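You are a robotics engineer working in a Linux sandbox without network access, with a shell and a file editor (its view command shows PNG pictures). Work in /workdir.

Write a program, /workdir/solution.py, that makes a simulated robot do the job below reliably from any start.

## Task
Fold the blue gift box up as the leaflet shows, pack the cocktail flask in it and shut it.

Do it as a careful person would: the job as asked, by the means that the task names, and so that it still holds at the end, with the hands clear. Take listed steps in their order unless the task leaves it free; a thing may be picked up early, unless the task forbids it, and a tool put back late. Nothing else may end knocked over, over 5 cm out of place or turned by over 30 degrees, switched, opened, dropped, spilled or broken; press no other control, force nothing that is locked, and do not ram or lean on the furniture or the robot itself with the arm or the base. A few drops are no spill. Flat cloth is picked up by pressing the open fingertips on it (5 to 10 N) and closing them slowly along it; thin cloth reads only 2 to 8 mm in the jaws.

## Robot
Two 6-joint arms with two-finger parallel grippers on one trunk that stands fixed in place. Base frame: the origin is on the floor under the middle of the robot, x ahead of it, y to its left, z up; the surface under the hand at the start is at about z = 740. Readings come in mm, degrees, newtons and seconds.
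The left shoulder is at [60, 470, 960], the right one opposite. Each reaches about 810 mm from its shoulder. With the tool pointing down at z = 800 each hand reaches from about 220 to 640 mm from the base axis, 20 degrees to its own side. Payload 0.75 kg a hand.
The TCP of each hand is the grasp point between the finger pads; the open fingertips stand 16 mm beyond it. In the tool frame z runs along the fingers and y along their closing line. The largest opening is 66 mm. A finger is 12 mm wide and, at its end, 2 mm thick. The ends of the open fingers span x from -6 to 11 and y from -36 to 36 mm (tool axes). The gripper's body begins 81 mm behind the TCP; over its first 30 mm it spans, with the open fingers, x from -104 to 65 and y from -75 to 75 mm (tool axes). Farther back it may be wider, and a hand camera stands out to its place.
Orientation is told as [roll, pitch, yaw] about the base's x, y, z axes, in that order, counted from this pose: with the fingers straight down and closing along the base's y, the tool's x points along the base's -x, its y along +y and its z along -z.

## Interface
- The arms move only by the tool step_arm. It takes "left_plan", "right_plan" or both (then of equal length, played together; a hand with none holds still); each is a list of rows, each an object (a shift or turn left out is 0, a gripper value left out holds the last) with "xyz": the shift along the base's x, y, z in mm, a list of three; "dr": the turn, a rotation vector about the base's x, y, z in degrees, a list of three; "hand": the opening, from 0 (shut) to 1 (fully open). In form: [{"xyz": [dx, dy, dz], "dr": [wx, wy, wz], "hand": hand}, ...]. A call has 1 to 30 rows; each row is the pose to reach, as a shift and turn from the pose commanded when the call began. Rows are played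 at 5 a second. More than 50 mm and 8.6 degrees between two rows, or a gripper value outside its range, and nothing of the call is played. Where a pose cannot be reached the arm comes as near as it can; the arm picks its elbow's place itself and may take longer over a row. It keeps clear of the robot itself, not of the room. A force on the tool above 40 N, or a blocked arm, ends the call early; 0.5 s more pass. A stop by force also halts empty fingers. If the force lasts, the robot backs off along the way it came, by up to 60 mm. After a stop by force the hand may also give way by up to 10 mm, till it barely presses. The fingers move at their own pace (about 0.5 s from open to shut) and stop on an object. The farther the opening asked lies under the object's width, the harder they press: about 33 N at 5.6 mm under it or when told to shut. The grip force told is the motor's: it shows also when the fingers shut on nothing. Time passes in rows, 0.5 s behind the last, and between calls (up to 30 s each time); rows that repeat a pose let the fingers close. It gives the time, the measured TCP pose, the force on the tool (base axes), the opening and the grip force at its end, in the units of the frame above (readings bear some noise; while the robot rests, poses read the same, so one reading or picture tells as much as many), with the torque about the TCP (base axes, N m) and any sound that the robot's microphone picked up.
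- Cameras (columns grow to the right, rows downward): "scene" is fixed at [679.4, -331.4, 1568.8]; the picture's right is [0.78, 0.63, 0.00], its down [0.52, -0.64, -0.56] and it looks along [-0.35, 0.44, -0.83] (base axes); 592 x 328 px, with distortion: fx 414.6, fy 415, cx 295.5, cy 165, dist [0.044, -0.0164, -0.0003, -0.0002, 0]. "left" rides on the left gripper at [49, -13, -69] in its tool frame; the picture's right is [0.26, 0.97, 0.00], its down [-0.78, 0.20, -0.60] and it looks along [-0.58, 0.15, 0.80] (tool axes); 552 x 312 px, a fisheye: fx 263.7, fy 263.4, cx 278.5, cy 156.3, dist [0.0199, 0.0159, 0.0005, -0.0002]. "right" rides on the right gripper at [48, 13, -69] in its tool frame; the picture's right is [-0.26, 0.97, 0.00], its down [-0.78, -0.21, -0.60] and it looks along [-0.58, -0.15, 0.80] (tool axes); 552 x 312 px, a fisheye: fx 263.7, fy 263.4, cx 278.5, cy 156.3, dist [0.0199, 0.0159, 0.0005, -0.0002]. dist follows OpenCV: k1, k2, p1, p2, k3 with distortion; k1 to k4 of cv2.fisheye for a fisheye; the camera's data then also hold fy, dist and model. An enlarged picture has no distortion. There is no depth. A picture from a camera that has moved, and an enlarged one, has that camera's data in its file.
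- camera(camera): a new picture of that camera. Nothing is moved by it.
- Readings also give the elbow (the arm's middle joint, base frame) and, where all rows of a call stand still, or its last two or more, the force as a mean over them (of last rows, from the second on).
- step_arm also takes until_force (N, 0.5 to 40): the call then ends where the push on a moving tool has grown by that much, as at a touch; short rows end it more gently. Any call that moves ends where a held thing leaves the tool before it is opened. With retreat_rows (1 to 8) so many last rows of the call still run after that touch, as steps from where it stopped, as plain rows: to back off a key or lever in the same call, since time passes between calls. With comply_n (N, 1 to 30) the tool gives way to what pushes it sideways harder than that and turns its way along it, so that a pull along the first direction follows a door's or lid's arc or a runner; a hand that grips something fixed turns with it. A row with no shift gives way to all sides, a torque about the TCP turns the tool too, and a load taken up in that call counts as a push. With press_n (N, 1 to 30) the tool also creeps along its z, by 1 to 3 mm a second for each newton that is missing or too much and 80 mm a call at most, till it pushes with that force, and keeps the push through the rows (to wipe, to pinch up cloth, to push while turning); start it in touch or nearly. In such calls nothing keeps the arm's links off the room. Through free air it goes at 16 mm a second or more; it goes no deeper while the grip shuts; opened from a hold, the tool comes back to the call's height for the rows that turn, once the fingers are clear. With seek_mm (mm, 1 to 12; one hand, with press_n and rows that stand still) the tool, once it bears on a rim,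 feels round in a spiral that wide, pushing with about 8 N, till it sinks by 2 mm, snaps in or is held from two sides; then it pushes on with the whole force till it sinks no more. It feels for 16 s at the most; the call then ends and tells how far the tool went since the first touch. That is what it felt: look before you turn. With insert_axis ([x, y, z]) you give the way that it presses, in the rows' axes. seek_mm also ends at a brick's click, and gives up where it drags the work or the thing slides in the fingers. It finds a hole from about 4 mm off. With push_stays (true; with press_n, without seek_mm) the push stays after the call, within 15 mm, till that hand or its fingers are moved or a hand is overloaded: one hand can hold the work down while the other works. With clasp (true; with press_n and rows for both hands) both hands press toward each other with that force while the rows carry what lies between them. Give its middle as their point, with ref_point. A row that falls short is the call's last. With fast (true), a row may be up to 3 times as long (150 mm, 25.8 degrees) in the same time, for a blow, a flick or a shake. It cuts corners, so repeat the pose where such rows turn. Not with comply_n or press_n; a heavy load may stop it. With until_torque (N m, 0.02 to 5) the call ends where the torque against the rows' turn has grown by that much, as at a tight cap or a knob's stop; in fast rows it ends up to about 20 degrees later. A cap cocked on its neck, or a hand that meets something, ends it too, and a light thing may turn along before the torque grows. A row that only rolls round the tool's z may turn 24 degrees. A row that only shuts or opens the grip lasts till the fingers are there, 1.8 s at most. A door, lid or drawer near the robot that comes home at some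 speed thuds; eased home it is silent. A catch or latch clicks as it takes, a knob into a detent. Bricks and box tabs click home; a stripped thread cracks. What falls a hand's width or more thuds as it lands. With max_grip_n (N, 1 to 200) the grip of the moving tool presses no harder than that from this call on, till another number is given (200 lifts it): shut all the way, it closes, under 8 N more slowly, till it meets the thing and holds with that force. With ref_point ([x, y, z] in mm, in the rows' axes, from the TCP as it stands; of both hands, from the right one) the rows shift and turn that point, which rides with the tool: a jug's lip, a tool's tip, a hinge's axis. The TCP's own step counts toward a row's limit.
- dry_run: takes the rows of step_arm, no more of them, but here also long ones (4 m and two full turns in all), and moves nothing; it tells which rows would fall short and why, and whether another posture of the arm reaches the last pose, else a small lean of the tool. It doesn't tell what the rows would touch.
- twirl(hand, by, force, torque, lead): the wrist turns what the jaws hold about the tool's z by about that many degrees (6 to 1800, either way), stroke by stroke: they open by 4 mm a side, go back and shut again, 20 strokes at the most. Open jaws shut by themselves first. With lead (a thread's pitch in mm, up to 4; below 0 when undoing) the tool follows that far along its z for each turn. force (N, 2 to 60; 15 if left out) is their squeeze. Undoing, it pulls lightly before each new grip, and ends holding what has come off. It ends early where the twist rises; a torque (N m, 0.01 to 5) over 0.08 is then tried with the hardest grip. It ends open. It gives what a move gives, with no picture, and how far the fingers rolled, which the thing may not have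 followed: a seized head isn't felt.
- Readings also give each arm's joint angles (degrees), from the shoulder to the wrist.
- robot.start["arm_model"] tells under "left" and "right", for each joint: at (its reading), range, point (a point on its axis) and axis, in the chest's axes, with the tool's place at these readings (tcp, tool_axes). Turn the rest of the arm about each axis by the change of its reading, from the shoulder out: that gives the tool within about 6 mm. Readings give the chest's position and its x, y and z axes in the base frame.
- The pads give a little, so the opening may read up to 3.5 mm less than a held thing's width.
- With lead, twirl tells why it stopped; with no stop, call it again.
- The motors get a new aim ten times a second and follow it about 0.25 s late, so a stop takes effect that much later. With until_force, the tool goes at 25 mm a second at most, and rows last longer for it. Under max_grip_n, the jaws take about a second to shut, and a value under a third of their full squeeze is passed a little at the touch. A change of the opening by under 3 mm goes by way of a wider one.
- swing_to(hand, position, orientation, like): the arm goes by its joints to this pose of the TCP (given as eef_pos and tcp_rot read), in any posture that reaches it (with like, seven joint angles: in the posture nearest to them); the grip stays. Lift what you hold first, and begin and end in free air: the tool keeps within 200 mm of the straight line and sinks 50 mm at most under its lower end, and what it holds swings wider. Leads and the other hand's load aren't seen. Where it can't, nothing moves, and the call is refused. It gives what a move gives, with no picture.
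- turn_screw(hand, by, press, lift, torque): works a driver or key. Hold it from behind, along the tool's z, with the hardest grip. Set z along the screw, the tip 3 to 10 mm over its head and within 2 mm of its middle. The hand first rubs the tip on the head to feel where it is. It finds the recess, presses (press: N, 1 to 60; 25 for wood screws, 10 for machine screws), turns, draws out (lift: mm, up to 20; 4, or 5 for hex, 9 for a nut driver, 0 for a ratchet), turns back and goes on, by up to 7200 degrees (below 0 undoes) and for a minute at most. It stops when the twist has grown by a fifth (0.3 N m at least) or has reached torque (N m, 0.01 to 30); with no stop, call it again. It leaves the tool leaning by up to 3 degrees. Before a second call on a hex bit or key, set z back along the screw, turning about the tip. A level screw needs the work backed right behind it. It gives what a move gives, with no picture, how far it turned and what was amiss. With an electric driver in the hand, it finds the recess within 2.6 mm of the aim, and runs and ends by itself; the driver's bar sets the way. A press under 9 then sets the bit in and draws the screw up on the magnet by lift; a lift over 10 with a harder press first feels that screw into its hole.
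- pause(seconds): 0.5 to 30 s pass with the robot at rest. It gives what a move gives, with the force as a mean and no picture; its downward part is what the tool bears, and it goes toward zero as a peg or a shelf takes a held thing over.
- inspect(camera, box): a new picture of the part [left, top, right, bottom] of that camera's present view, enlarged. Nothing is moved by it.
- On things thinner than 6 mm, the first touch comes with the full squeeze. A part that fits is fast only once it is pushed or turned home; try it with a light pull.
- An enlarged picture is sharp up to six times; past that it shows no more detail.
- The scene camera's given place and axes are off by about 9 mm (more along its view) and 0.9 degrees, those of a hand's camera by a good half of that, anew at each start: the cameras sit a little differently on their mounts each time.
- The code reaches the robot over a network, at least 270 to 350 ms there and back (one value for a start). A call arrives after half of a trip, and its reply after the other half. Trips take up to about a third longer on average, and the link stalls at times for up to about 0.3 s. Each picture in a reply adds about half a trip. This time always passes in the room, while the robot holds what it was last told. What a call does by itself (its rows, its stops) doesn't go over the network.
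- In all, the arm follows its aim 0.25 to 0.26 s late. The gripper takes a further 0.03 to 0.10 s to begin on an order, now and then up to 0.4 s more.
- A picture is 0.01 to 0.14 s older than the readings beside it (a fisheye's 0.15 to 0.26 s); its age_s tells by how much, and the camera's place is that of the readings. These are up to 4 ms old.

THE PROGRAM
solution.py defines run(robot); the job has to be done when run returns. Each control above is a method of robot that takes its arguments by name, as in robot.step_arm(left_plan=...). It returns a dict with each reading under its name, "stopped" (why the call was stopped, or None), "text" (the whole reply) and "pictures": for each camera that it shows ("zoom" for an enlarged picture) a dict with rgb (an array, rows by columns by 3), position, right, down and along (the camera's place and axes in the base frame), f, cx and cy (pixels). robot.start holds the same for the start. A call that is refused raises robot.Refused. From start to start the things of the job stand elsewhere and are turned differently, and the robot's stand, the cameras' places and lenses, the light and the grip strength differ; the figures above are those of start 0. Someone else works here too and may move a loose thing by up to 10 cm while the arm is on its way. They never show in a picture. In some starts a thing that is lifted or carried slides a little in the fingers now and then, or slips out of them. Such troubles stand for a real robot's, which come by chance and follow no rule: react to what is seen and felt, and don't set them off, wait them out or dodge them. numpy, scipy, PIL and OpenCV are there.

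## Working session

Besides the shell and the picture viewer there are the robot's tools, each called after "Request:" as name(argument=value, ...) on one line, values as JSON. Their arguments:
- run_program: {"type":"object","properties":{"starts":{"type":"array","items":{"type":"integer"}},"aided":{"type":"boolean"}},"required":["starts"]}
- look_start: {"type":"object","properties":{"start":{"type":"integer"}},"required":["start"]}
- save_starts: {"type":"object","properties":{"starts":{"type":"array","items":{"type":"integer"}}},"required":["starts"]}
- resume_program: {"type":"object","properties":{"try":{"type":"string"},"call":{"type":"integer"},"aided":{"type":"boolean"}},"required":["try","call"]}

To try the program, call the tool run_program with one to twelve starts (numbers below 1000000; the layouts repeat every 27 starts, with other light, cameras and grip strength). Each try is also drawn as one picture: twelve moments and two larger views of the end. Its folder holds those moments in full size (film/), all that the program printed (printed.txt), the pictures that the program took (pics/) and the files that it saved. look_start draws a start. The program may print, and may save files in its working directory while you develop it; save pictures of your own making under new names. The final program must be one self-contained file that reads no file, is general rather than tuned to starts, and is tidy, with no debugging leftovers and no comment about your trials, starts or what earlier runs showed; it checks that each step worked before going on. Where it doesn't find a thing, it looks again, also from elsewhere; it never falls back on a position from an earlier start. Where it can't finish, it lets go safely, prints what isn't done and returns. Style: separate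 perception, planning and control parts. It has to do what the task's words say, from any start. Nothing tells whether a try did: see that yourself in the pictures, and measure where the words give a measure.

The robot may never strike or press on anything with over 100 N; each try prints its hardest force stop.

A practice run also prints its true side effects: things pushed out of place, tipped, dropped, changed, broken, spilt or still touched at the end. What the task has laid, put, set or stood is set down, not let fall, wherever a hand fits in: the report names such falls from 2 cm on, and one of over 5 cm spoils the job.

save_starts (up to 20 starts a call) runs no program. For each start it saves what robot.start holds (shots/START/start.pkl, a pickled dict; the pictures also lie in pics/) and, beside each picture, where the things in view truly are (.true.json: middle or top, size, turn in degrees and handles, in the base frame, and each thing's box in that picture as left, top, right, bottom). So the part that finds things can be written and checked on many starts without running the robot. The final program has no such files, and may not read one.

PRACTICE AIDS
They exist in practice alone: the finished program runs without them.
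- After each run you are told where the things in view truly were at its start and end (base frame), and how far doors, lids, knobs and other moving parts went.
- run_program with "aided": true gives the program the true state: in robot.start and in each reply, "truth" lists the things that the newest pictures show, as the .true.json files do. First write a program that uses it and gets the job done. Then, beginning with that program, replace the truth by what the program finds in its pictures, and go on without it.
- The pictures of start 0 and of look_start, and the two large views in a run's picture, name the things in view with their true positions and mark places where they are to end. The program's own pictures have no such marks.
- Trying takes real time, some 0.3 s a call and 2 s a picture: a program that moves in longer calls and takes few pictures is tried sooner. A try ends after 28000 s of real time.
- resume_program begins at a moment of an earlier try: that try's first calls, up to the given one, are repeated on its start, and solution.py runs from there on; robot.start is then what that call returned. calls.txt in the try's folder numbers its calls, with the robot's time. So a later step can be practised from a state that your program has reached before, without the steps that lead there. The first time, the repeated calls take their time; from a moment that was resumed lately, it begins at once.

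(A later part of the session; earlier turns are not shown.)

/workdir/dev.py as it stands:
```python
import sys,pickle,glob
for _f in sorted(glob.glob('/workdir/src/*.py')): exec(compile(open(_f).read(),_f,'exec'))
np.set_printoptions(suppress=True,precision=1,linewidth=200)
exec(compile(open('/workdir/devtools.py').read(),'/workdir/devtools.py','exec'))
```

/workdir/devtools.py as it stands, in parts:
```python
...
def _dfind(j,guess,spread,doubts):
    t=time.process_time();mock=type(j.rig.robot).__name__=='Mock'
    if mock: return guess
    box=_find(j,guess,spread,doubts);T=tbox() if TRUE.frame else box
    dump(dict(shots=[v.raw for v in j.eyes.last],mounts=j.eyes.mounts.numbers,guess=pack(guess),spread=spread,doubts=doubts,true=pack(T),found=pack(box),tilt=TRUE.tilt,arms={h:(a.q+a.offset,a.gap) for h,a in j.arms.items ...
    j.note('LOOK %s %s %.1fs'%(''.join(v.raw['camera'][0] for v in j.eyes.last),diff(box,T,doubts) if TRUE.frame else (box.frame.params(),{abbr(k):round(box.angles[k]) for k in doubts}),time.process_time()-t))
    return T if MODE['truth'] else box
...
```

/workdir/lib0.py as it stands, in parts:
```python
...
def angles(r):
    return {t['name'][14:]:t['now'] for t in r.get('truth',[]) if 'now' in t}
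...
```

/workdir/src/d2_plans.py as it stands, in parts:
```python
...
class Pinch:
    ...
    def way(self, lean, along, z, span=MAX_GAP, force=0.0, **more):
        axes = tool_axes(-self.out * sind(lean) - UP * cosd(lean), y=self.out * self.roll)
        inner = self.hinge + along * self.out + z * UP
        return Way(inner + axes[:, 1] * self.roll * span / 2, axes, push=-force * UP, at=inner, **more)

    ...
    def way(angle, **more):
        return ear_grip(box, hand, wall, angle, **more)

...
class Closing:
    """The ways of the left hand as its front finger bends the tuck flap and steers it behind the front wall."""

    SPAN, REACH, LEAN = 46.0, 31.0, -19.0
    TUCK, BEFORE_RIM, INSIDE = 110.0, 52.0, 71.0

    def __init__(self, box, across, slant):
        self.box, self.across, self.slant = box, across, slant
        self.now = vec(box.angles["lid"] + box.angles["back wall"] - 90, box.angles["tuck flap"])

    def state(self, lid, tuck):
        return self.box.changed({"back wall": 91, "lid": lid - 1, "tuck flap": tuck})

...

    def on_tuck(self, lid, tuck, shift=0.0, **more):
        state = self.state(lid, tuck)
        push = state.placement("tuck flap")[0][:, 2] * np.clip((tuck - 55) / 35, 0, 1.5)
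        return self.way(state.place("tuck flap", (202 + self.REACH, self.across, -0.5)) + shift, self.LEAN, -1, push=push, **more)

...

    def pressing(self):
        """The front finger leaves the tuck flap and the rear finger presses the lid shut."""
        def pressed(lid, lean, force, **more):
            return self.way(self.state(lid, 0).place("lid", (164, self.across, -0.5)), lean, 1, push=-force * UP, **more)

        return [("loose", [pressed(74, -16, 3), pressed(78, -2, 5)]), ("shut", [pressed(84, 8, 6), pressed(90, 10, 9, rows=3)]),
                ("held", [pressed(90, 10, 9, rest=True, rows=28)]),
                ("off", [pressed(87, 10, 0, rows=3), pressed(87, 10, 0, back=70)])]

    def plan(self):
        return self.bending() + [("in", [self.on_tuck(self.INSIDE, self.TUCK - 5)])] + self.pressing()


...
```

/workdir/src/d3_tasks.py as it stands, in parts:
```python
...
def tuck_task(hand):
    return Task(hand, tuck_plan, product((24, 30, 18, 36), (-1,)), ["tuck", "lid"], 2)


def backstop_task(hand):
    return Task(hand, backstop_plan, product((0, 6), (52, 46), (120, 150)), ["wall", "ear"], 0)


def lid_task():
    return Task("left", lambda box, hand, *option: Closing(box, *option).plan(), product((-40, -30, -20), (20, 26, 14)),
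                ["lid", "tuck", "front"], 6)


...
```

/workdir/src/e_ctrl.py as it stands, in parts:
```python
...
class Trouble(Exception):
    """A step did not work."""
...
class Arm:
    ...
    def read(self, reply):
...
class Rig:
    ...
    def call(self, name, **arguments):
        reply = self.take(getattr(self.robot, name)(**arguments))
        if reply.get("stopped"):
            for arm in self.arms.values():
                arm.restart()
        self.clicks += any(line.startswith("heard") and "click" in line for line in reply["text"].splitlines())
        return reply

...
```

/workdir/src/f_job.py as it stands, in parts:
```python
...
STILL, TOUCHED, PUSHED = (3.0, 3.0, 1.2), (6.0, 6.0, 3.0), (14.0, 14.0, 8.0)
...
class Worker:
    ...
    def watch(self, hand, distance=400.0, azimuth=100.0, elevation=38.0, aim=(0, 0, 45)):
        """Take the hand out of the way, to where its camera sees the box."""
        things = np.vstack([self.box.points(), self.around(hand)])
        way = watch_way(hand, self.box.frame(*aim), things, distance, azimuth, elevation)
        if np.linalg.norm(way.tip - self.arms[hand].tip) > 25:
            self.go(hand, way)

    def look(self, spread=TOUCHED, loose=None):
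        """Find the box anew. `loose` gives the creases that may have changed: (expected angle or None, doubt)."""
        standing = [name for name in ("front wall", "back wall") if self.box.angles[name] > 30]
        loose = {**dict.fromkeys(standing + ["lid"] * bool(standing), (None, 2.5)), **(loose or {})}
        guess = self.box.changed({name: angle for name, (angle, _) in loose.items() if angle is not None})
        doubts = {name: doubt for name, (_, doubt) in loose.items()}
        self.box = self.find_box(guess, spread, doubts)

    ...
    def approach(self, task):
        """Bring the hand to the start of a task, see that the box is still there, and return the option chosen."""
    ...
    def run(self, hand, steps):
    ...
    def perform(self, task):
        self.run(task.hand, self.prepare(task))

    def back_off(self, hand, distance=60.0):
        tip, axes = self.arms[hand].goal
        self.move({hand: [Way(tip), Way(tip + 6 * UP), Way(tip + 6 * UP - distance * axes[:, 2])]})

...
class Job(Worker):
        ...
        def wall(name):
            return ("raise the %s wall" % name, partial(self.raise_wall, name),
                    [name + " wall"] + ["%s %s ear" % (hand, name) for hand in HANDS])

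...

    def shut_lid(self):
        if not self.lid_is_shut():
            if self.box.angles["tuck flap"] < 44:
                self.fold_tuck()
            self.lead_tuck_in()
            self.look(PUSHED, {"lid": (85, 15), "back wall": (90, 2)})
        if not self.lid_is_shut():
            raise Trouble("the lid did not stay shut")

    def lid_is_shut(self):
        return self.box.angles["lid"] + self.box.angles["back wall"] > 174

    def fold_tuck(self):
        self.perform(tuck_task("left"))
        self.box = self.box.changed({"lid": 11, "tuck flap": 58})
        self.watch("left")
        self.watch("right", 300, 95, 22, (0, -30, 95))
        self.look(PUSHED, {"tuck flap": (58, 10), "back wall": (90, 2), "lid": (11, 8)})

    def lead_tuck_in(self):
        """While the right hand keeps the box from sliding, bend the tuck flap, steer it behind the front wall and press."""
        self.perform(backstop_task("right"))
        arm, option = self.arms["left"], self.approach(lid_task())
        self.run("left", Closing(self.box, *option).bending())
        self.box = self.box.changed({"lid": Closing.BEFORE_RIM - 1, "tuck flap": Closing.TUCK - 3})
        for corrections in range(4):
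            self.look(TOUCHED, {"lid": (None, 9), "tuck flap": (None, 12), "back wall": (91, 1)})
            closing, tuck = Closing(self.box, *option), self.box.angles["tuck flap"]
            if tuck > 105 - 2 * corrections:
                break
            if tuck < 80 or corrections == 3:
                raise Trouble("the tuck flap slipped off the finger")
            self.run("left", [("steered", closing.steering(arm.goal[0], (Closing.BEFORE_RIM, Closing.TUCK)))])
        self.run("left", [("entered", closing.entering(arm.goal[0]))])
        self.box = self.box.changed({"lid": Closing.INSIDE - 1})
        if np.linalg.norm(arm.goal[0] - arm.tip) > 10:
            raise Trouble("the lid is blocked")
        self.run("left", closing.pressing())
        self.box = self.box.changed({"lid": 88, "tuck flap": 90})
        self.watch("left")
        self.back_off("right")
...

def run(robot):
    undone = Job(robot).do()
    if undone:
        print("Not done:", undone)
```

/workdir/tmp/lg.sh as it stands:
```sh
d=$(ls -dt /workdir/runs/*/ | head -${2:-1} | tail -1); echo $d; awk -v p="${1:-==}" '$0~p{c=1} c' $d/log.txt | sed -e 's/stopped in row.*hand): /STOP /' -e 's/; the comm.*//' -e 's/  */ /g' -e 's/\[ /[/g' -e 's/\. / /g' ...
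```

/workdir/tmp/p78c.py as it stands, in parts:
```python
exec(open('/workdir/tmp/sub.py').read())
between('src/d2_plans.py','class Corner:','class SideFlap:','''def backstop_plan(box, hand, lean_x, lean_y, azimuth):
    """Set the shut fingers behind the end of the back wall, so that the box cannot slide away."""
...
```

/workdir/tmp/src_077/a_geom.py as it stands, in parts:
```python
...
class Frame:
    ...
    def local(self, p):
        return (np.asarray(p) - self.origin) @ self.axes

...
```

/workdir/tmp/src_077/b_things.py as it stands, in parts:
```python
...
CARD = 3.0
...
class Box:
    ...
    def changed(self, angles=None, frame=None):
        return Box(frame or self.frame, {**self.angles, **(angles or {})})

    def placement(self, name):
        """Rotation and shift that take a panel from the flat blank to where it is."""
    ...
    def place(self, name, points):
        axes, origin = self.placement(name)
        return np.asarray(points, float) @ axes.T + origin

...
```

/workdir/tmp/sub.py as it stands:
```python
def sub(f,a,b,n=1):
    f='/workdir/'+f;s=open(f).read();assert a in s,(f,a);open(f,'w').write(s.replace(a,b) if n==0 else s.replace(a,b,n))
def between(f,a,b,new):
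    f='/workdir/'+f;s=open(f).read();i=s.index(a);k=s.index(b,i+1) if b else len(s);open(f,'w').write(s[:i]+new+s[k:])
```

Request:
resume_program(try="077_start18", call=473, aided=true)

```text
start 18: the program ran to its end; ended at 963 s after 39 calls; force stops 0; side effects: w box lid is still touched; w box flap is still touched; w box front is still touched; w box right side is still touched; picture: runs/079_start18/film.png
truly, at the start (base frame, mm): blue gift box middle [293.0, 114.0, 741.0], turned -71.0 degrees; cocktail flask middle [450.0, -79.0, 752.0], turned -98.0 degrees; blue gift box inside top [297.0, 115.0, 743.0], turned -71.0 degrees; blue gift box right inner wall middle [350.0, -47.0, 741.0], turned to 0.0 degrees (shut 90.0, open 0.0); blue gift box right wall top middle [340.0, -21.0, 741.0], turned to -0.0 degrees (shut 90.0, open 0.0); blue gift box right outer wall middle [331.0, 6.0, 741.0], turned to -0.0 degrees (shut 90.0, open 0.0); blue gift box right front ear middle [257.0, -13.0, 741.0], turned to -0.0 degrees (shut 90.0, open 0.0); blue gift box right back ear middle [400.0, 38.0, 741.0], turned to 0.0 degrees (shut 90.0, open 0.0); blue gift box right lid wing middle [469.0, 75.0, 741.0], turned to 0.0 degrees (shut 90.0, open 0.0); blue gift box left lid wing middle [406.0, 255.0, 741.0], turned to 0.0 degrees (shut 90.0, open 0.0); blue gift box front wall middle [221.0, 88.0, 741.0], turned to 0.0 degrees (shut 90.0, open 0.0); blue gift box back wall middle [366.0, 139.0, 741.0], turned to -0.0 degrees (shut 90.0, open 0.0); blue gift box left back ear middle [328.0, 240.0, 741.0], turned to 0.0 degrees (shut 90.0, open 0.0); blue gift box tuck flap middle [504.0, 188.0, 741.0], turned to -0.0 degrees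 (shut 90.0, open 0.0); blue gift box lid middle [437.0, 164.0, 741.0], turned to -0.0 degrees (shut 90.0, open 0.0); blue gift box left inner wall middle [236.0, 275.0, 741.0], turned to 0.0 degrees (shut 90.0, open 0.0)
truly, at the end (base frame, mm): blue gift box middle [431.0, 58.0, 741.0], turned -90.0 degrees; cocktail flask middle [439.0, 57.0, 754.0], turned -89.0 degrees; blue gift box right back ear middle [460.0, -27.0, 765.0], turned to 89.4 degrees (shut 90.0, open 0.0); blue gift box tuck flap middle [383.0, 58.0, 788.0], turned to 99.9 degrees (shut 90.0, open 0.0); blue gift box lid middle [432.0, 58.0, 802.0], turned to 78.1 degrees (shut 90.0, open 0.0); blue gift box right lid wing middle [428.0, -16.0, 784.0], turned to 98.9 degrees (shut 90.0, open 0.0); blue gift box right wall top middle [431.0, -27.0, 793.0], turned to 86.5 degrees (shut 90.0, open 0.0); blue gift box front wall middle [377.0, 58.0, 767.0], turned to 84.0 degrees (shut 90.0, open 0.0); blue gift box right front ear middle [399.0, -27.0, 768.0], turned to 89.4 degrees (shut 90.0, open 0.0); blue gift box right inner wall middle [431.0, -23.0, 768.0], turned to 92.7 degrees (shut 90.0, open 0.0); blue gift box right outer wall middle [431.0, -31.0, 767.0], turned to 89.5 degrees (shut 90.0, open 0.0); blue gift box back wall middle [482.0, 58.0, 767.0], turned to 91.5 degrees (shut 90.0, open 0.0); blue gift box left wall top middle [432.0, 143.0, 793.0], turned to 84.9 degrees (shut 90.0, open 0.0); blue gift box left inner wall middle [432.0, 139.0, 768.0], turned to 94.3 degrees (shut 90.0, open 0.0); blue gift box left outer wall middle [432.0, 146.0, 767.0], turned to 89.5 degrees (shut 90.0, open 0.0); leaflet middle [725.0, 180.0, 873.0], turned -90.0 degrees
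truly, parts that move: blue gift box right inner wall turns from 90 (shut) to 0 (open) degrees: 0 at the start, 0 to 92.7 on the way, 92.7 at the end; blue gift box right wall top turns from 90 (shut) to 0 (open) degrees: -0 at the start, -0 to 86.5 on the way, 86.5 at the end; blue gift box right outer wall turns from 90 (shut) to 0 (open) degrees: -0 at the start, -0 to 89.5 on the way, 89.5 at the end; blue gift box right front ear turns from 90 (shut) to 0 (open) degrees: -0 at the start, -0 to 89.4 on the way, 89.4 at the end; blue gift box right back ear turns from 90 (shut) to 0 (open) degrees: 0 at the start, 0 to 89.4 on the way, 89.4 at the end; blue gift box right lid wing turns from 90 (shut) to 0 (open) degrees: 0 at the start, 0 to 99 on the way, 98.9 at the end; blue gift box left lid wing turns from 90 (shut) to 0 (open) degrees: 0 at the start, 0 to 99.4 on the way, 99.2 at the end; blue gift box front wall turns from 90 (shut) to 0 (open) degrees: 0 at the start, 0 to 84 on the way, 84 at the end
shut_lid Trouble: the lid is blocked 147 s real
```

```bash
cd /workdir && sh tmp/lg.sh 'eased' | head -40; ls runs/079_start18 runs/079_start18/pics | tail -40
```

```text
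/workdir/runs/079_start18/
487 eased l [24 11 157] e[-1.3 -1.5 -0.9] 0.4 F[-2 1 0] g2.0/29.0 tf=55 l=10 
488 free l [26 11 157] e[0.9 -1 -1.1] 0.3 F[-0 -1 -6] g26.0/0.2 
489 off l [-19 24 176] e[0.9 -2.5 0.8] 0.3 F[4 -8 -6] g26.0/0.0 
494 LOOK slr [-0.5 -0.1 -0.2] fw+2 bw+1 l-1 tf+1 2.0s 
494 (0, 52, 120) room 3 
498 LOOK slr [-0.3 -0 0.1] fw+1 bw+1 l-2 0.4s 
499 start r [80 -116 68] e[0.9 0.8 1.1] 0.6 F[-9 -3 3] g0.0/23.3 
500 near r [78 -71 31] e[1.2 -0.8 0.6] 0.3 F[-10 -7 4] g0.0/22.7 
501 behind r [69 -72 26] e[1.2 -3.3 -4.2] 0.3 F[14 6 -7] g0.0/23.1 x=430 h=1 
501 (-40, 20) room 5 
505 LOOK slr [-0.3 0.1 0.4] fw+0 bw+1 l-1 0.3s 
506 start l [16 -34 219] e[-0.3 -2.7 -0.9] 0.4 F[9 -11 0] g46.0/0.0 
507 near l [27 -39 181] e[2.1 0.9 0.7] 0.4 F[1 -1 4] g46.0/0.1 
508 bent l [-16 -43 97] e[2.7 -1.5 2.9] 0.8 F[-1 -1 6] g37.5/2.9 tf=120 l=44 y=59 
511 LOOK slr [-0.1 0.6 0.1] fw-0 bw-0 l+0 tf-2 0.9s tf=115 l=42 
512 entered l [-29 -43 60] e[5.9 -2.3 9.5] 1.1 F[-3 4 15] g46.0/1.5 tf=100 l=78 
Traceback (most recent call last):
 File "/workdir/devtools.py", line 98, in attempt
 try: r=f() or 'DONE'
 ~^^
 File "/workdir/devtools.py", line 88, in g
 say('== %s call %d t=%.0f'%(tag,j.rig.ncalls,j.rig.t));TRUE.stage=tag;return f(j,*a)
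 ~^^^^^^
 File "/workdir/src/f_job.py", line 596, in shut_lid
 self.lead_tuck_in()
 ~~~~~~~~~~~~~~~~~^^
 File "/workdir/src/f_job.py", line 628, in lead_tuck_in
 raise Trouble("the lid is blocked")
<run_path>.Trouble: the lid is blocked

END Trouble: the lid is blocked
look_498.pkl
look_505.pkl
look_511.pkl
pics
printed.txt
solution.py

runs/079_start18/pics:
525_right.json
525_right.png
527_zoom.json
527_zoom.png
528_left.json
528_left.png
529_right.json
529_right.png
545_zoom.json
545_zoom.png
546_left.json
546_left.png
547_right.json
547_right.png
549_zoom.json
549_zoom.png
550_left.json
550_left.png
551_right.json
551_right.png
556_zoom.json
556_zoom.png
557_left.json
557_left.png
558_right.json
558_right.png
562_zoom.json
562_zoom.png
563_left.json
563_left.png
564_right.json
564_right.png
```

```bash
cd /workdir && grep -n -A42 'class Corner' tmp/src_077/d2_plans.py | head -60; tail -8 runs/079_start18/calls.txt | cut -c1-300; for s in 7 9 18 19 0 5; do echo $s; sed -n '/== shut_lid/,$p' runs/077_start$s/log.txt | grep -E 'formed|turned|squeezed|loose|shut |held' | sed -e 's/.* \([a-z]*\) l .* g\([0-9.]*\)/\1 \2/' | tr '\n' ';'; echo; done
```

```text
262:class Corner:
263-    """The ways of the left hand as its fingers straddle the crease between the lid and its tuck flap."""
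264-
265-    TUCK, REACH, BEFORE_RIM, INSIDE = 108.0, 37.0, 58.0, 71.0
266-
267-    def __init__(self, box, slant):
268-        self.box, self.slant = box, slant
269-        self.lid = box.angles["lid"] + box.angles["back wall"] - 90
270-        self.formed = max(self.lid + 10, 23)
271-        ends = [self.state(0, self.TUCK).place(name, (202 + d, 0, -0.5))
272-                for name, d in (("lid", 2 - self.REACH), ("tuck flap", self.REACH))]
273-        chord = box.frame.axes.T @ (ends[0] - ends[1])
274-        self.span, self.slope = np.linalg.norm(chord), np.degrees(np.arctan2(-chord[2], chord[0]))
275-
276-    def state(self, lid, tuck):
277-        return self.box.changed({"back wall": 91, "lid": lid - 1, "tuck flap": tuck})
278-
279-    def way(self, point, lean, span, finger, back=0.0, **more):
280-        """The rear (1) or the front (-1) fingertip is at the point."""
281-        frame = self.box.frame
282-        axes = frame.axes @ turn((0, lean, 0)) @ tool_axes(-vec(0, sind(self.slant), cosd(self.slant)), y=vec(1, 0, 0))
283-        edge_of_tip = 5.5 * sind(self.slant) * frame.dir(sind(lean), 0, cosd(lean))
284-        return Way(point - finger * axes[:, 1] * span / 2 + edge_of_tip - back * axes[:, 2], axes, **more)
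285-
286-    def on_tuck(self, state, **more):
287-        point = state.place("tuck flap", (202 + self.REACH, 0, -0.5))
288-        return self.way(point, self.slope - self.formed, self.span, -1, **more)
289-
290-    def forming(self):
291-        """The front finger folds the tuck flap down until the rear finger meets the lid."""
292-        def pushed(part, force):
293-            angle = self.box.angles["tuck flap"] + part ** 0.7 * (self.TUCK - self.box.angles["tuck flap"])
294-            return self.on_tuck(self.state(self.lid + part * (self.formed - self.lid), angle), push=-force * UP)
295-
296-        return [("start", [self.on_tuck(self.box, back=45, gap=self.span)]), ("near", [self.on_tuck(self.box, back=6)]),
297-                ("down", [pushed(0.05, 1), pushed(0.27, 2), pushed(0.55, 2.5)]), ("formed", [pushed(0.82, 2.5), pushed(1, 2.5)])]
298-
299-    def turning(self, tip, axes, lid):
300-        """From this pose the hand turns with the lid about its crease."""
301-        hinge, count = self.box.place("lid", (102, 0, CARD / 2)), int(abs(lid - self.lid) / 7) + 1
302-        turns = [turn(self.box.frame.dir(0, self.lid - angle, 0)) for angle in np.linspace(self.lid, lid, count + 1)[1:]]
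303-        return [Way(hinge + turned @ (tip - hinge), turned @ axes, push=-2 * UP) for turned in turns]
304-
505 951.7 s camera
506 953.0 s step_arm
507 954.7 s step_arm
508 958.5 s step_arm
509 958.8 s inspect
510 959.3 s camera
511 959.8 s camera
512 963.0 s step_arm
7
formed 48.0 tf=102 l=29 ;turned 49.2 l=39 bw=92 ;turned 49.2 l=51 ;turned 45.5 tf=98 l=71 fw=84 x=439 ;loose 45.2 tf=95 l=81 x=437 y=60 h=1 ;shut 44.0 tf=88 l=91 ;held 44.2 ;
9
formed 48.7 l=33 tf=107 ;turned 48.7 bw=92 l=36 x=438 ;turned 44.8 l=50 tf=116 x=436 ;turned 47.6 l=60 ;turned 47.6 l=66 ;loose 49.3 l=58 x=432 stopped in row 4 (left hand): the held thing left the tool; the commanded pose is now the measured one;loose 53.8 l=76 tf=104 x=430 stopped in row 7 (left hand): the held thing left the tool; the commanded pose is now the measured one;loose 47.9 x=427 ;shut 45.1 l=91 tf=88 y=58 ;held 45.1 ;
18
formed 46.2 tf=105 l=26 ;turned 48.8 bw=92 tf=115 l=36 x=429 ;turned 44.0 tf=122 l=40 x=423 ;squeezed 41.5 tf=69 l=19 x=401 y=55 stopped in row 3 (left hand): the held thing left the tool; the commanded pose is now the measured one;squeezed 41.5 ;squeezed 37.5 ;turned 37.8 l=25 ;loose 38.8 tf=93 l=1 x=345 h=0 ;shut 37.2 tf=102 l=-17 x=338 ;held 37.2 ;532 TROUBLE the lid did not stay shut  ;END shut the lid (the left hand has no room for its work);
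19
formed 49.0 l=26 tf=108 ;turned 45.9 l=39 bw=92 tf=111 ;turned 43.5 l=52 tf=114 ;turned 45.6 l=67 tf=108 x=442 y=58 ;loose 46.2 l=82 tf=94 x=436 y=60 ;shut 44.9 l=91 tf=88 ;held 45.6 ;
0
formed 46.2 l=28 tf=109 ;turned 45.6 bw=92 l=41 ;turned 45.6 l=52 ;turned 45.0 l=69 tf=105 x=440 ;loose 45.2 l=83 fw=83 tf=94 ;shut 44.2 l=91 tf=88 ;held 44.4 ;
5
formed 45.5 l=27 tf=104 ;turned 45.8 l=42 ;turned 46.0 l=55 ;turned 45.5 l=73 tf=97 x=440 ;loose 45.5 l=82 tf=94 ;shut 44.5 l=91 tf=88 ;held 44.7 ;
```

View /workdir/runs/079_start18/pics/563_left.png

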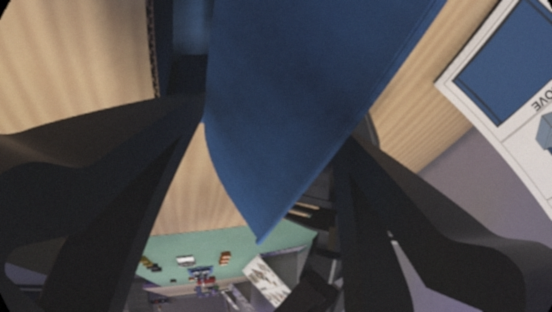

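```bash
cd /workdir && cat > tmp/e1.py <<'EOF'
exec(open('/workdir/tmp/sub.py').read())
between('src/f_job.py','    def shut_lid(self):','def run(robot):','''    def shut_lid(self):
        """While the right hand keeps the box from sliding, the left leads the tuck flap in and presses the lid down."""
        if self.lid_is_shut():
            return
        if self.box.angles["tuck flap"] < 44:
            self.fold_tuck()
        self.perform(backstop_task("right"))
        option = self.approach(lid_task())
        if not self.tuck_is_inside():
            self.lead_tuck_in(option)
        self.run("left", Closing(self.box, *option).pressing())
        self.box = self.box.changed({"lid": 88, "tuck flap": 90})
        self.watch("left")
        self.back_off("right")
        self.watch("right")
        self.rig.call("pause", seconds=3)
        self.look(PUSHED, {"lid": (85, 15), "back wall": (90, 2)})
        if not self.lid_is_shut():
            raise Trouble("the lid did not stay shut")

    def lid_is_shut(self):
        return self.box.lid_angle() > 84

    def tuck_is_inside(self):
        edge = self.box.frame.local(self.box.place("tuck flap", (246, 0, CARD / 2)))
        return edge[0] > -55 and edge[2] < 51

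    def fold_tuck(self):
        self.perform(tuck_task("left"))
        self.box = self.box.changed({"lid": 11, "tuck flap": 58})
        self.watch("left")
        self.watch("right", 300, 95, 22, (0, -30, 95))
        self.look(PUSHED, {"tuck flap": (58, 10), "back wall": (90, 2), "lid": (11, 8)})

    def lead_tuck_in(self, option):
        """Bend the tuck flap, see how it lies on the finger, and steer it behind the front wall."""
        def seen(lid, tuck):
            self.look(TOUCHED, {"lid": (lid - 4, 9), "tuck flap": (tuck + 2, 12), "back wall": (91, 1)})
            return Closing(self.box, *option)

        self.run("left", Closing(self.box, *option).bending())
        closing = seen(*Closing.ENTRY[0])
        if self.box.angles["tuck flap"] < 85:
            raise Trouble("the tuck flap slipped off the finger")
        outside = np.clip(closing.offset(self.arms["left"].goal[0]), -7, 1)
        for attempt in range(3):
            self.run("left", closing.entering(outside - 3 * attempt))
            closing = seen(*Closing.ENTRY[-1])
            if self.tuck_is_inside():
                return
        self.run("left", closing.entering(outside)[:1])
        raise Trouble("the tuck flap did not go behind the front wall")


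''')
between('src/d2_plans.py','''    TUCK, BEFORE_RIM, INSIDE = 110.0''','''    def state(self, lid''','''    ENTRY = (52, 105), (58, 107), (65, 108), (72, 105)

    def __init__(self, box, across, slant):
        self.box, self.across, self.slant = box, across, slant
        self.now = vec(box.lid_angle(), box.angles["tuck flap"])

''')
between('src/d2_plans.py','''    def on_tuck(self, lid, tuck, shift''','''    def pressing(self):''','''    def on_tuck(self, lid, tuck, outside=0.0, lift=0.0, **more):
        state = self.state(lid, tuck)
        push = state.placement("tuck flap")[0][:, 2] * np.clip((tuck - 55) / 35, 0, 1.5)
        point = state.place("tuck flap", (202 + self.REACH, self.across, -0.5 - outside))
        return self.way(point + lift * UP, self.LEAN, -1, push=push, **more)

    def bending(self):
        """Lid and flap turn together at such rates that the finger hardly slides on the card."""
        change = self.ENTRY[0] - self.now
        return [("start", [self.on_tuck(*self.now, lift=25, back=25, gap=self.SPAN)]), ("near", [self.on_tuck(*self.now, lift=7)]),
                ("bent", [self.on_tuck(*(self.now + change * (f, f * f))) for f in np.linspace(0, 1, 9)])]

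    def offset(self, tip):
        """How far outside of the flap, as it stands, the front finger would be with the hand at this place."""
        return (self.on_tuck(*self.now).tip - tip) @ self.state(*self.now).placement("tuck flap")[0][:, 2]

    def entering(self, outside):
        ways = [self.on_tuck(*angles, outside, rows=2) for angles in self.ENTRY]
        return [("poised", ways[:1]), ("entered", ways[1:])]

''')
sub('src/d2_plans.py','''self.bending() + [("in", [self.on_tuck(self.INSIDE, self.TUCK - 5)])] + self.pressing()''','''self.bending() + self.entering(0) + self.pressing()''')
EOF
python3 tmp/e1.py; sed -n '/^class Box/,/^def /p' src/b_things.py
```

```text
class Box:
    """Where the box lies and how far each crease is folded (degrees)."""

    def __init__(self, frame, angles=None):
        self.frame = frame
        self.angles = dict.fromkeys(PANELS, 0.0)
        self.angles.update(angles or {})
        self.placements = {"base": (frame.axes, frame.origin)}

    def changed(self, angles=None, frame=None):
        return Box(frame or self.frame, {**self.angles, **(angles or {})})

    def placement(self, name):
        """Rotation and shift that take a panel from the flat blank to where it is."""
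        if name not in self.placements:
            panel = PANELS[name]
            axes, origin = self.placement(panel.parent)
            fold = turn(self.angles[name] * vec(panel.outward[1], -panel.outward[0], 0))
            self.placements[name] = axes @ fold, origin + axes @ (panel.hinge - fold @ panel.hinge)
        return self.placements[name]

    def place(self, name, points):
        axes, origin = self.placement(name)
        return np.asarray(points, float) @ axes.T + origin

    def placements_of(self, numbers):
        axes, origins = zip(*map(self.placement, PANELS))
        return np.array(axes)[numbers], np.array(origins)[numbers]

    def points(self, names=PANELS):
        return np.vstack([self.place(name, PANELS[name].points) for name in names])

    def raised(self, without=()):
        """Points of the card that stand off the table, but for panels with one of these words in their names."""
        points = self.points([name for name in PANELS if not any(word in name for word in without)])
        return points[points[:, 2] > TABLE_Z + 8]

    def footprint(self):
        """Points of the outline that lie low."""
        points = np.vstack([self.place(name, panel.rim[::3]) for name, panel in PANELS.items()])
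        return points[points[:, 2] < TABLE_Z + 40]

    def first_hit(self, eye, targets):
        """Where the rays from the eye first meet the card, in parts of the way to their targets."""
        nearest = np.full(len(targets), np.inf)
        for number, name in enumerate(PANELS, 1):
            axes, origin = self.placement(name)
            start, rays = (eye - origin) @ axes, (targets - eye) @ axes
            part = (CARD / 2 - start[2]) / np.where(np.abs(rays[:, 2]) < 1e-6, 1e-6, rays[:, 2])
            x, y = np.clip(start[:2] + part[:, None] * rays[:, :2] + MAP_MIDDLE + 0.5, 0, 2 * MAP_MIDDLE - 1).astype(int).T
            nearest = np.where((PANEL_MAP[y, x] == number) & (part > 0), np.minimum(nearest, part), nearest)
        return nearest


def grid(xs, ys, z):
```

```bash
cd /workdir && python3 - <<'EOF'
exec(open('/workdir/tmp/sub.py').read())
sub('src/b_things.py','''    def placement(self, name):''','''    def lid_angle(self):
        """Degrees from the upright lid to where it stands; 90 is shut."""
        return self.angles["lid"] + self.angles["back wall"] - 90

    def placement(self, name):''')
sub('src/f_job.py','''            self.run("left", closing.entering(outside - 3 * attempt))''','''            self.run("left", closing.entering(outside - 3 * attempt))''')
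EOF
sed -i 's/    if mock: return guess/    if mock: return guess.changed({"lid":guess.angles["lid"]+4}) if doubts.get("tuck flap")==12 else guess/' devtools.py
timeout 500 python3 mock.py 18 2>&1 | tail -5; tail -12 /tmp/mock_start18/log.txt | cut -c1-150
```

```text
shut_lid DONE 18 s real
MOCK 18: 359 calls 826 s
345 behind r [ 63. -70.  30.] e[-0.  -0.  -0.1] 0.0 F[0. 0. 0.] g0.0/0.0 
345 (-40, 20) room 5  
347 start l [ 17. -31. 219.] e[-0.1 -0.  -0.2] 0.0 F[0. 0. 0.] g46.0/0.0 
348 near l [ 24. -40. 179.] e[-0.1 -0.  -0.2] 0.0 F[0. 0. 0.] g46.0/0.0 
349 bent l [-17. -37.  95.] e[ 3.9  2.5 -0.4] 0.4 F[0. 0. 0.] g46.0/0.0 
350 poised l [-18. -37.  95.] e[ 3.8  2.6 -0.5] 0.4 F[0. 0. 0.] g46.0/0.0 
351 entered l [-23. -38.  63.] e[4.4 2.1 0.7] 0.4 F[0. 0. 0.] g46.0/0.0 
352 loose l [-34. -35.  59.] e[-2.4  4.5 -9.4] 1.3 F[0. 0. 0.] g46.0/0.0 
353 shut l [-36. -31.  44.] e[ -2.4   9.  -16.9] 2.4 F[0. 0. 0.] g46.0/0.0 
354 held l [-36. -31.  44.] e[ -2.4   9.  -16.9] 2.4 F[0. 0. 0.] g46.0/0.0 
355 off l [-22. -16. 128.] e[-0.1  0.1 -0.1] 0.0 F[0. 0. 0.] g46.0/0.0 
END DONE
```

Request:
resume_program(try="077_start18", call=473, aided=true)

```text
start 18: the program ran to its end; ended at 998 s after 57 calls; force stops 0; side effects: none; picture: runs/080_start18/film.png
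truly, at the start (base frame, mm): blue gift box middle [293.0, 114.0, 741.0], turned -71.0 degrees; cocktail flask middle [450.0, -79.0, 752.0], turned -98.0 degrees; blue gift box inside top [297.0, 115.0, 743.0], turned -71.0 degrees; blue gift box right inner wall middle [350.0, -47.0, 741.0], turned to 0.0 degrees (shut 90.0, open 0.0); blue gift box right wall top middle [340.0, -21.0, 741.0], turned to -0.0 degrees (shut 90.0, open 0.0); blue gift box right outer wall middle [331.0, 6.0, 741.0], turned to -0.0 degrees (shut 90.0, open 0.0); blue gift box right front ear middle [257.0, -13.0, 741.0], turned to -0.0 degrees (shut 90.0, open 0.0); blue gift box right back ear middle [400.0, 38.0, 741.0], turned to 0.0 degrees (shut 90.0, open 0.0); blue gift box right lid wing middle [469.0, 75.0, 741.0], turned to 0.0 degrees (shut 90.0, open 0.0); blue gift box left lid wing middle [406.0, 255.0, 741.0], turned to 0.0 degrees (shut 90.0, open 0.0); blue gift box front wall middle [221.0, 88.0, 741.0], turned to 0.0 degrees (shut 90.0, open 0.0); blue gift box back wall middle [366.0, 139.0, 741.0], turned to -0.0 degrees (shut 90.0, open 0.0); blue gift box left back ear middle [328.0, 240.0, 741.0], turned to 0.0 degrees (shut 90.0, open 0.0); blue gift box tuck flap middle [504.0, 188.0, 741.0], turned to -0.0 degrees (shut 90.0, open 0.0); blue gift box lid middle [437.0, 164.0, 741.0], turned to -0.0 degrees (shut 90.0, open 0.0); blue gift box left inner wall middle [236.0, 275.0, 741.0], turned to 0.0 degrees (shut 90.0, open 0.0)
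truly, at the end (base frame, mm): blue gift box middle [429.0, 63.0, 741.0], turned -92.0 degrees; blue gift box left wall top middle [432.0, 148.0, 793.0], turned to 84.9 degrees (shut 90.0, open 0.0); blue gift box right wall top middle [426.0, -22.0, 793.0], turned to 86.4 degrees (shut 90.0, open 0.0); blue gift box left front ear middle [400.0, 149.0, 768.0], turned to 89.4 degrees (shut 90.0, open 0.0); blue gift box left outer wall middle [432.0, 151.0, 767.0], turned to 89.5 degrees (shut 90.0, open 0.0); blue gift box right outer wall middle [425.0, -26.0, 767.0], turned to 89.4 degrees (shut 90.0, open 0.0); blue gift box right front ear middle [394.0, -21.0, 768.0], turned to 89.4 degrees (shut 90.0, open 0.0); blue gift box left inner wall middle [432.0, 144.0, 768.0], turned to 94.3 degrees (shut 90.0, open 0.0); blue gift box left lid wing middle [432.0, 137.0, 772.0], turned to 99.2 degrees (shut 90.0, open 0.0); blue gift box right inner wall middle [426.0, -18.0, 768.0], turned to 92.7 degrees (shut 90.0, open 0.0); blue gift box right lid wing middle [426.0, -11.0, 772.0], turned to 98.9 degrees (shut 90.0, open 0.0); blue gift box lid middle [429.0, 63.0, 790.0], turned to 91.2 degrees (shut 90.0, open 0.0); blue gift box front wall middle [375.0, 65.0, 767.0], turned to 84.0 degrees (shut 90.0, open 0.0); blue gift box tuck flap middle [380.0, 65.0, 766.0], turned to 88.2 degrees (shut 90.0, open 0.0); blue gift box back wall middle [479.0, 61.0, 767.0], turned to 91.5 degrees (shut 90.0, open 0.0); leaflet middle [725.0, 180.0, 873.0], turned -90.0 degrees
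truly, parts that move: blue gift box right inner wall turns from 90 (shut) to 0 (open) degrees: 0 at the start, 0 to 92.7 on the way, 92.7 at the end; blue gift box right wall top turns from 90 (shut) to 0 (open) degrees: -0 at the start, -0 to 86.5 on the way, 86.4 at the end; blue gift box right outer wall turns from 90 (shut) to 0 (open) degrees: -0 at the start, -0 to 89.5 on the way, 89.4 at the end; blue gift box right front ear turns from 90 (shut) to 0 (open) degrees: -0 at the start, -0 to 89.4 on the way, 89.4 at the end; blue gift box right back ear turns from 90 (shut) to 0 (open) degrees: 0 at the start, 0 to 89.4 on the way, 89.4 at the end; blue gift box right lid wing turns from 90 (shut) to 0 (open) degrees: 0 at the start, 0 to 99 on the way, 98.9 at the end; blue gift box left lid wing turns from 90 (shut) to 0 (open) degrees: 0 at the start, 0 to 99.4 on the way, 99.2 at the end; blue gift box front wall turns from 90 (shut) to 0 (open) degrees: 0 at the start, 0 to 84.1 on the way, 84 at the end
shut_lid DONE 237 s real
```

```bash
cd /workdir && sh tmp/lg.sh ' behind ' | head -40
```

```text
/workdir/runs/080_start18/
501 behind r [70 -72 27] e[1.4 -2.9 -3.2] 0.1 F[14 6 -7] g0.0/22.6 x=430 h=1 
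501 (-40, 20) room 5 
505 LOOK slr [-0.2 -0.1 0.3] fw+0 bw+1 l-1 0.4s 
506 start l [14 -34 218] e[0.4 -2 -1.4] 0.4 F[9 -11 1] g46.0/0.0 
507 near l [23 -38 178] e[2.1 1.9 -1 ] 0.4 F[-1 1 2] g46.0/0.2 
508 bent l [-21 -43 98] e[0.7 -1.1 2.4] 0.2 F[-1 -1 6] g46.5/1.5 tf=107 l=44 x=432 y=59 
511 LOOK slr [0.1 0.7 0.1] fw-0 bw-0 l+0 tf-2 0.9s 
512 poised l [-21 -42 97] e[-0 -2.8 1.9] 0.4 F[6 -10 -2] g46.5/1.8 
513 entered l [-24 -43 69] e[3 -3.6 7 ] 1.1 F[0 -1 8] g46.8/2.9 tf=111 l=68 
516 LOOK slr [0.4 0.5 -0.2] fw-1 bw-0 l-0 tf-2 0.9s 
517 loose l [-29 -42 60] e[0 0 0] 0.0 F[7 -7 -1] g45.8/1.0 tf=93 l=84 x=430 y=62 h=-1 STOP the held thing left the tool
518 loose l [-31 -38 62] e[-4 5.5 -6.7] 1.2 F[-8 8 2] g45.8/0.0 
519 shut l [-30 -39 59] e[-1.5 4.5 -1.5] 1.2 F[-10 8 13] g45.0/0.1 tf=88 l=91 
520 held l [-30 -39 59] e[-1.6 4.5 -1.3] 1.4 F[-0 1 8] g45.2/0.0 
521 off l [-18 -19 128] e[-0.6 0.4 -0 ] 0.1 F[1 -1 -5] g45.8/0.1 
530 LOOK slr [-1 -0.3 -0 ] fw+2 bw-1 l+0 2.0s 
END DONE
```

View /workdir/runs/080_start18/film.png

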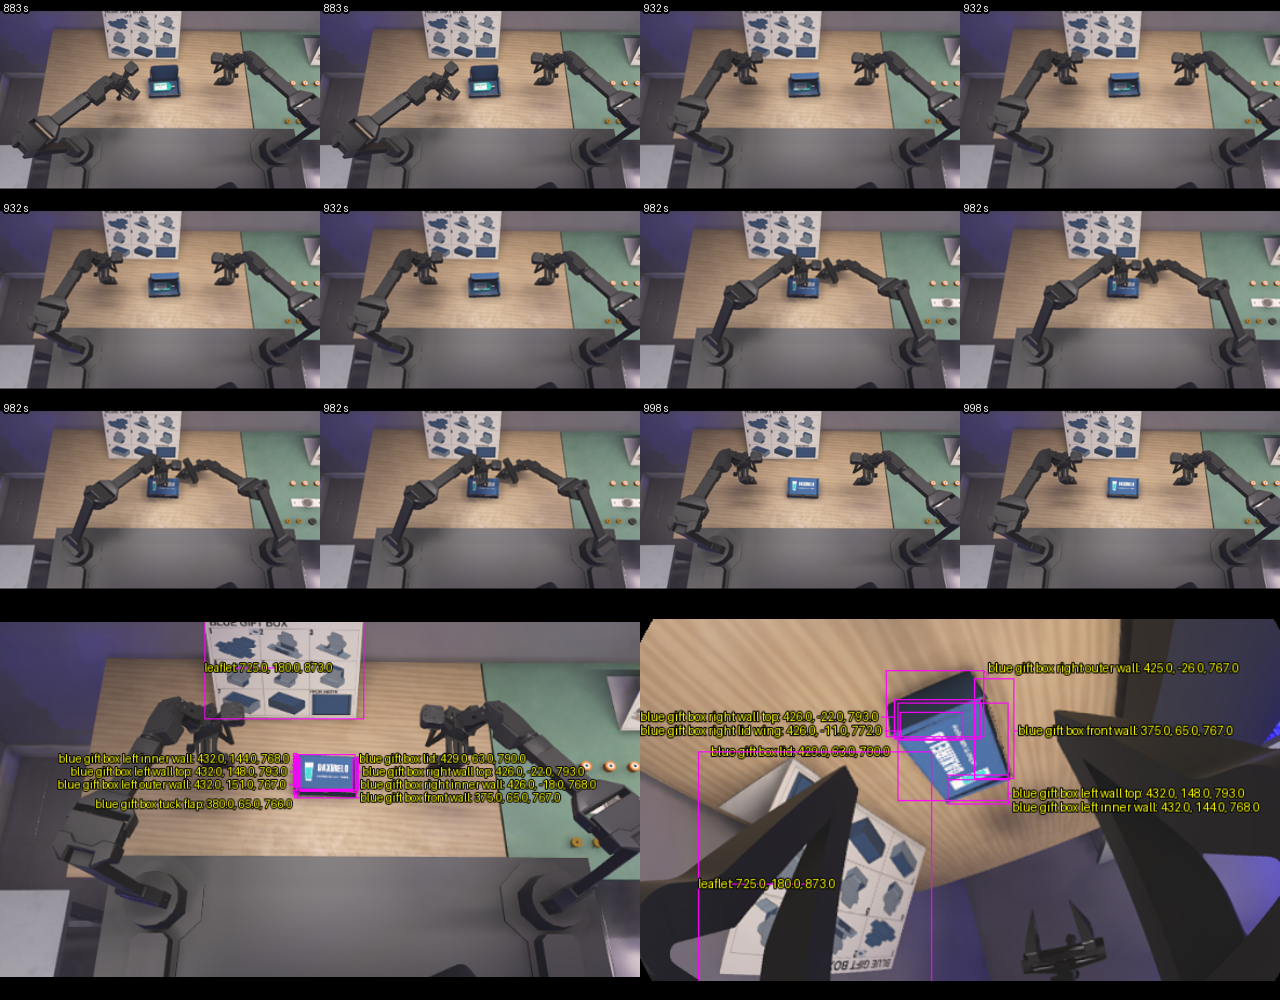

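```bash
cd /workdir; cp -r src tmp/src_080; cat tmp/q1.py | head -30; sed -n '/== raise_wall_front/,$p' runs/077_start2/log.txt | sed -e 's/stopped in row.*hand): /STOP /' -e 's/; the comm.*//' -e 's/  */ /g' | cut -c1-150 | head -40; ls runs/077_start2/ck*
```

```text
exec(open('/workdir/dev.py').read())
def ck(run,call):
    d=pickle.load(open(glob.glob('/workdir/runs/%s/ck_%03d_*.pkl'%(run,call))[0],'rb'));w=d['world']
    return unpack(d['box']),World(w[0],Frame(*w[1]),None if w[2] is None else Frame(*w[2])),{k:Frame(*p) for k,p in d['places'].items()},Mounts(d['mounts']),d
if __name__=='__main__':
    box,world,places,m,d=ck('077_start2',135)
    print(box.frame.params(),{k:round(v) for k,v in box.angles.items() if abs(v)>3})
    path=slide_path(box,places['front wall'],world);print([p.params() for p in path])
    for hand,y in product(HANDS,(186,-186)):
        print(hand,y,'support',world.support([box.frame(dx,y,0) for dx in(-50,50)]))
        for lean in (0,15,-15,30,-30,-42):
            for az in (90,-90):
                o=(0,y,(0,lean,az),66,13)
                print('  ',lean,az,[round(plan_room(hand,press_plan(box.changed(frame=f),hand,*o),np.vstack([box.changed(frame=f).raised(),world.points]))) for f in path])
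    box,world,places,m,d=ck('077_start3',49)
    b=Box(Frame(306,75,15),{'left back ear':26})
    q=None
    for n,ways in wall_plan(b,'left','back'):
        for w in ways[::2]:
            q=posture('left',w.tip,w.axes) if q is None else inverse('left',w.tip,w.axes,q)
            print(n,w.tip,np.degrees(q-m.builds['left'].offset),round(joint_room(q),1))
    print(np.degrees([JOINT_MIN,JOINT_MAX,SAFE_MIN,SAFE_MAX]))
== raise_wall_front call 135 t=293
135 TROUBLE the box could not be slid to a good place 
138 LOOK slr [-0.3 0.3 -0.1] fw+0 bw-1 l+2 lfe-0 rfe-1 1.7s 
== raise_wall_front call 138 t=293
138 TROUBLE the box could not be slid to a good place 
141 LOOK slr [-0.3 0.2 -0.1] fw+0 bw-1 l+2 lfe-0 rfe-0 1.8s 
== raise_wall_front call 141 t=293
141 TROUBLE the box could not be slid to a good place 
END raise the front wall; fold in the left ears and raise that side; fold in the right ears and raise that side; lock the right wall; lock the left wa
runs/077_start2/ck_046_clear_table.pkl
runs/077_start2/ck_062_raise_wall_back.pkl
runs/077_start2/ck_135_raise_wall_front.pkl
runs/077_start2/ck_138_raise_wall_front.pkl
runs/077_start2/ck_141_raise_wall_front.pkl
```

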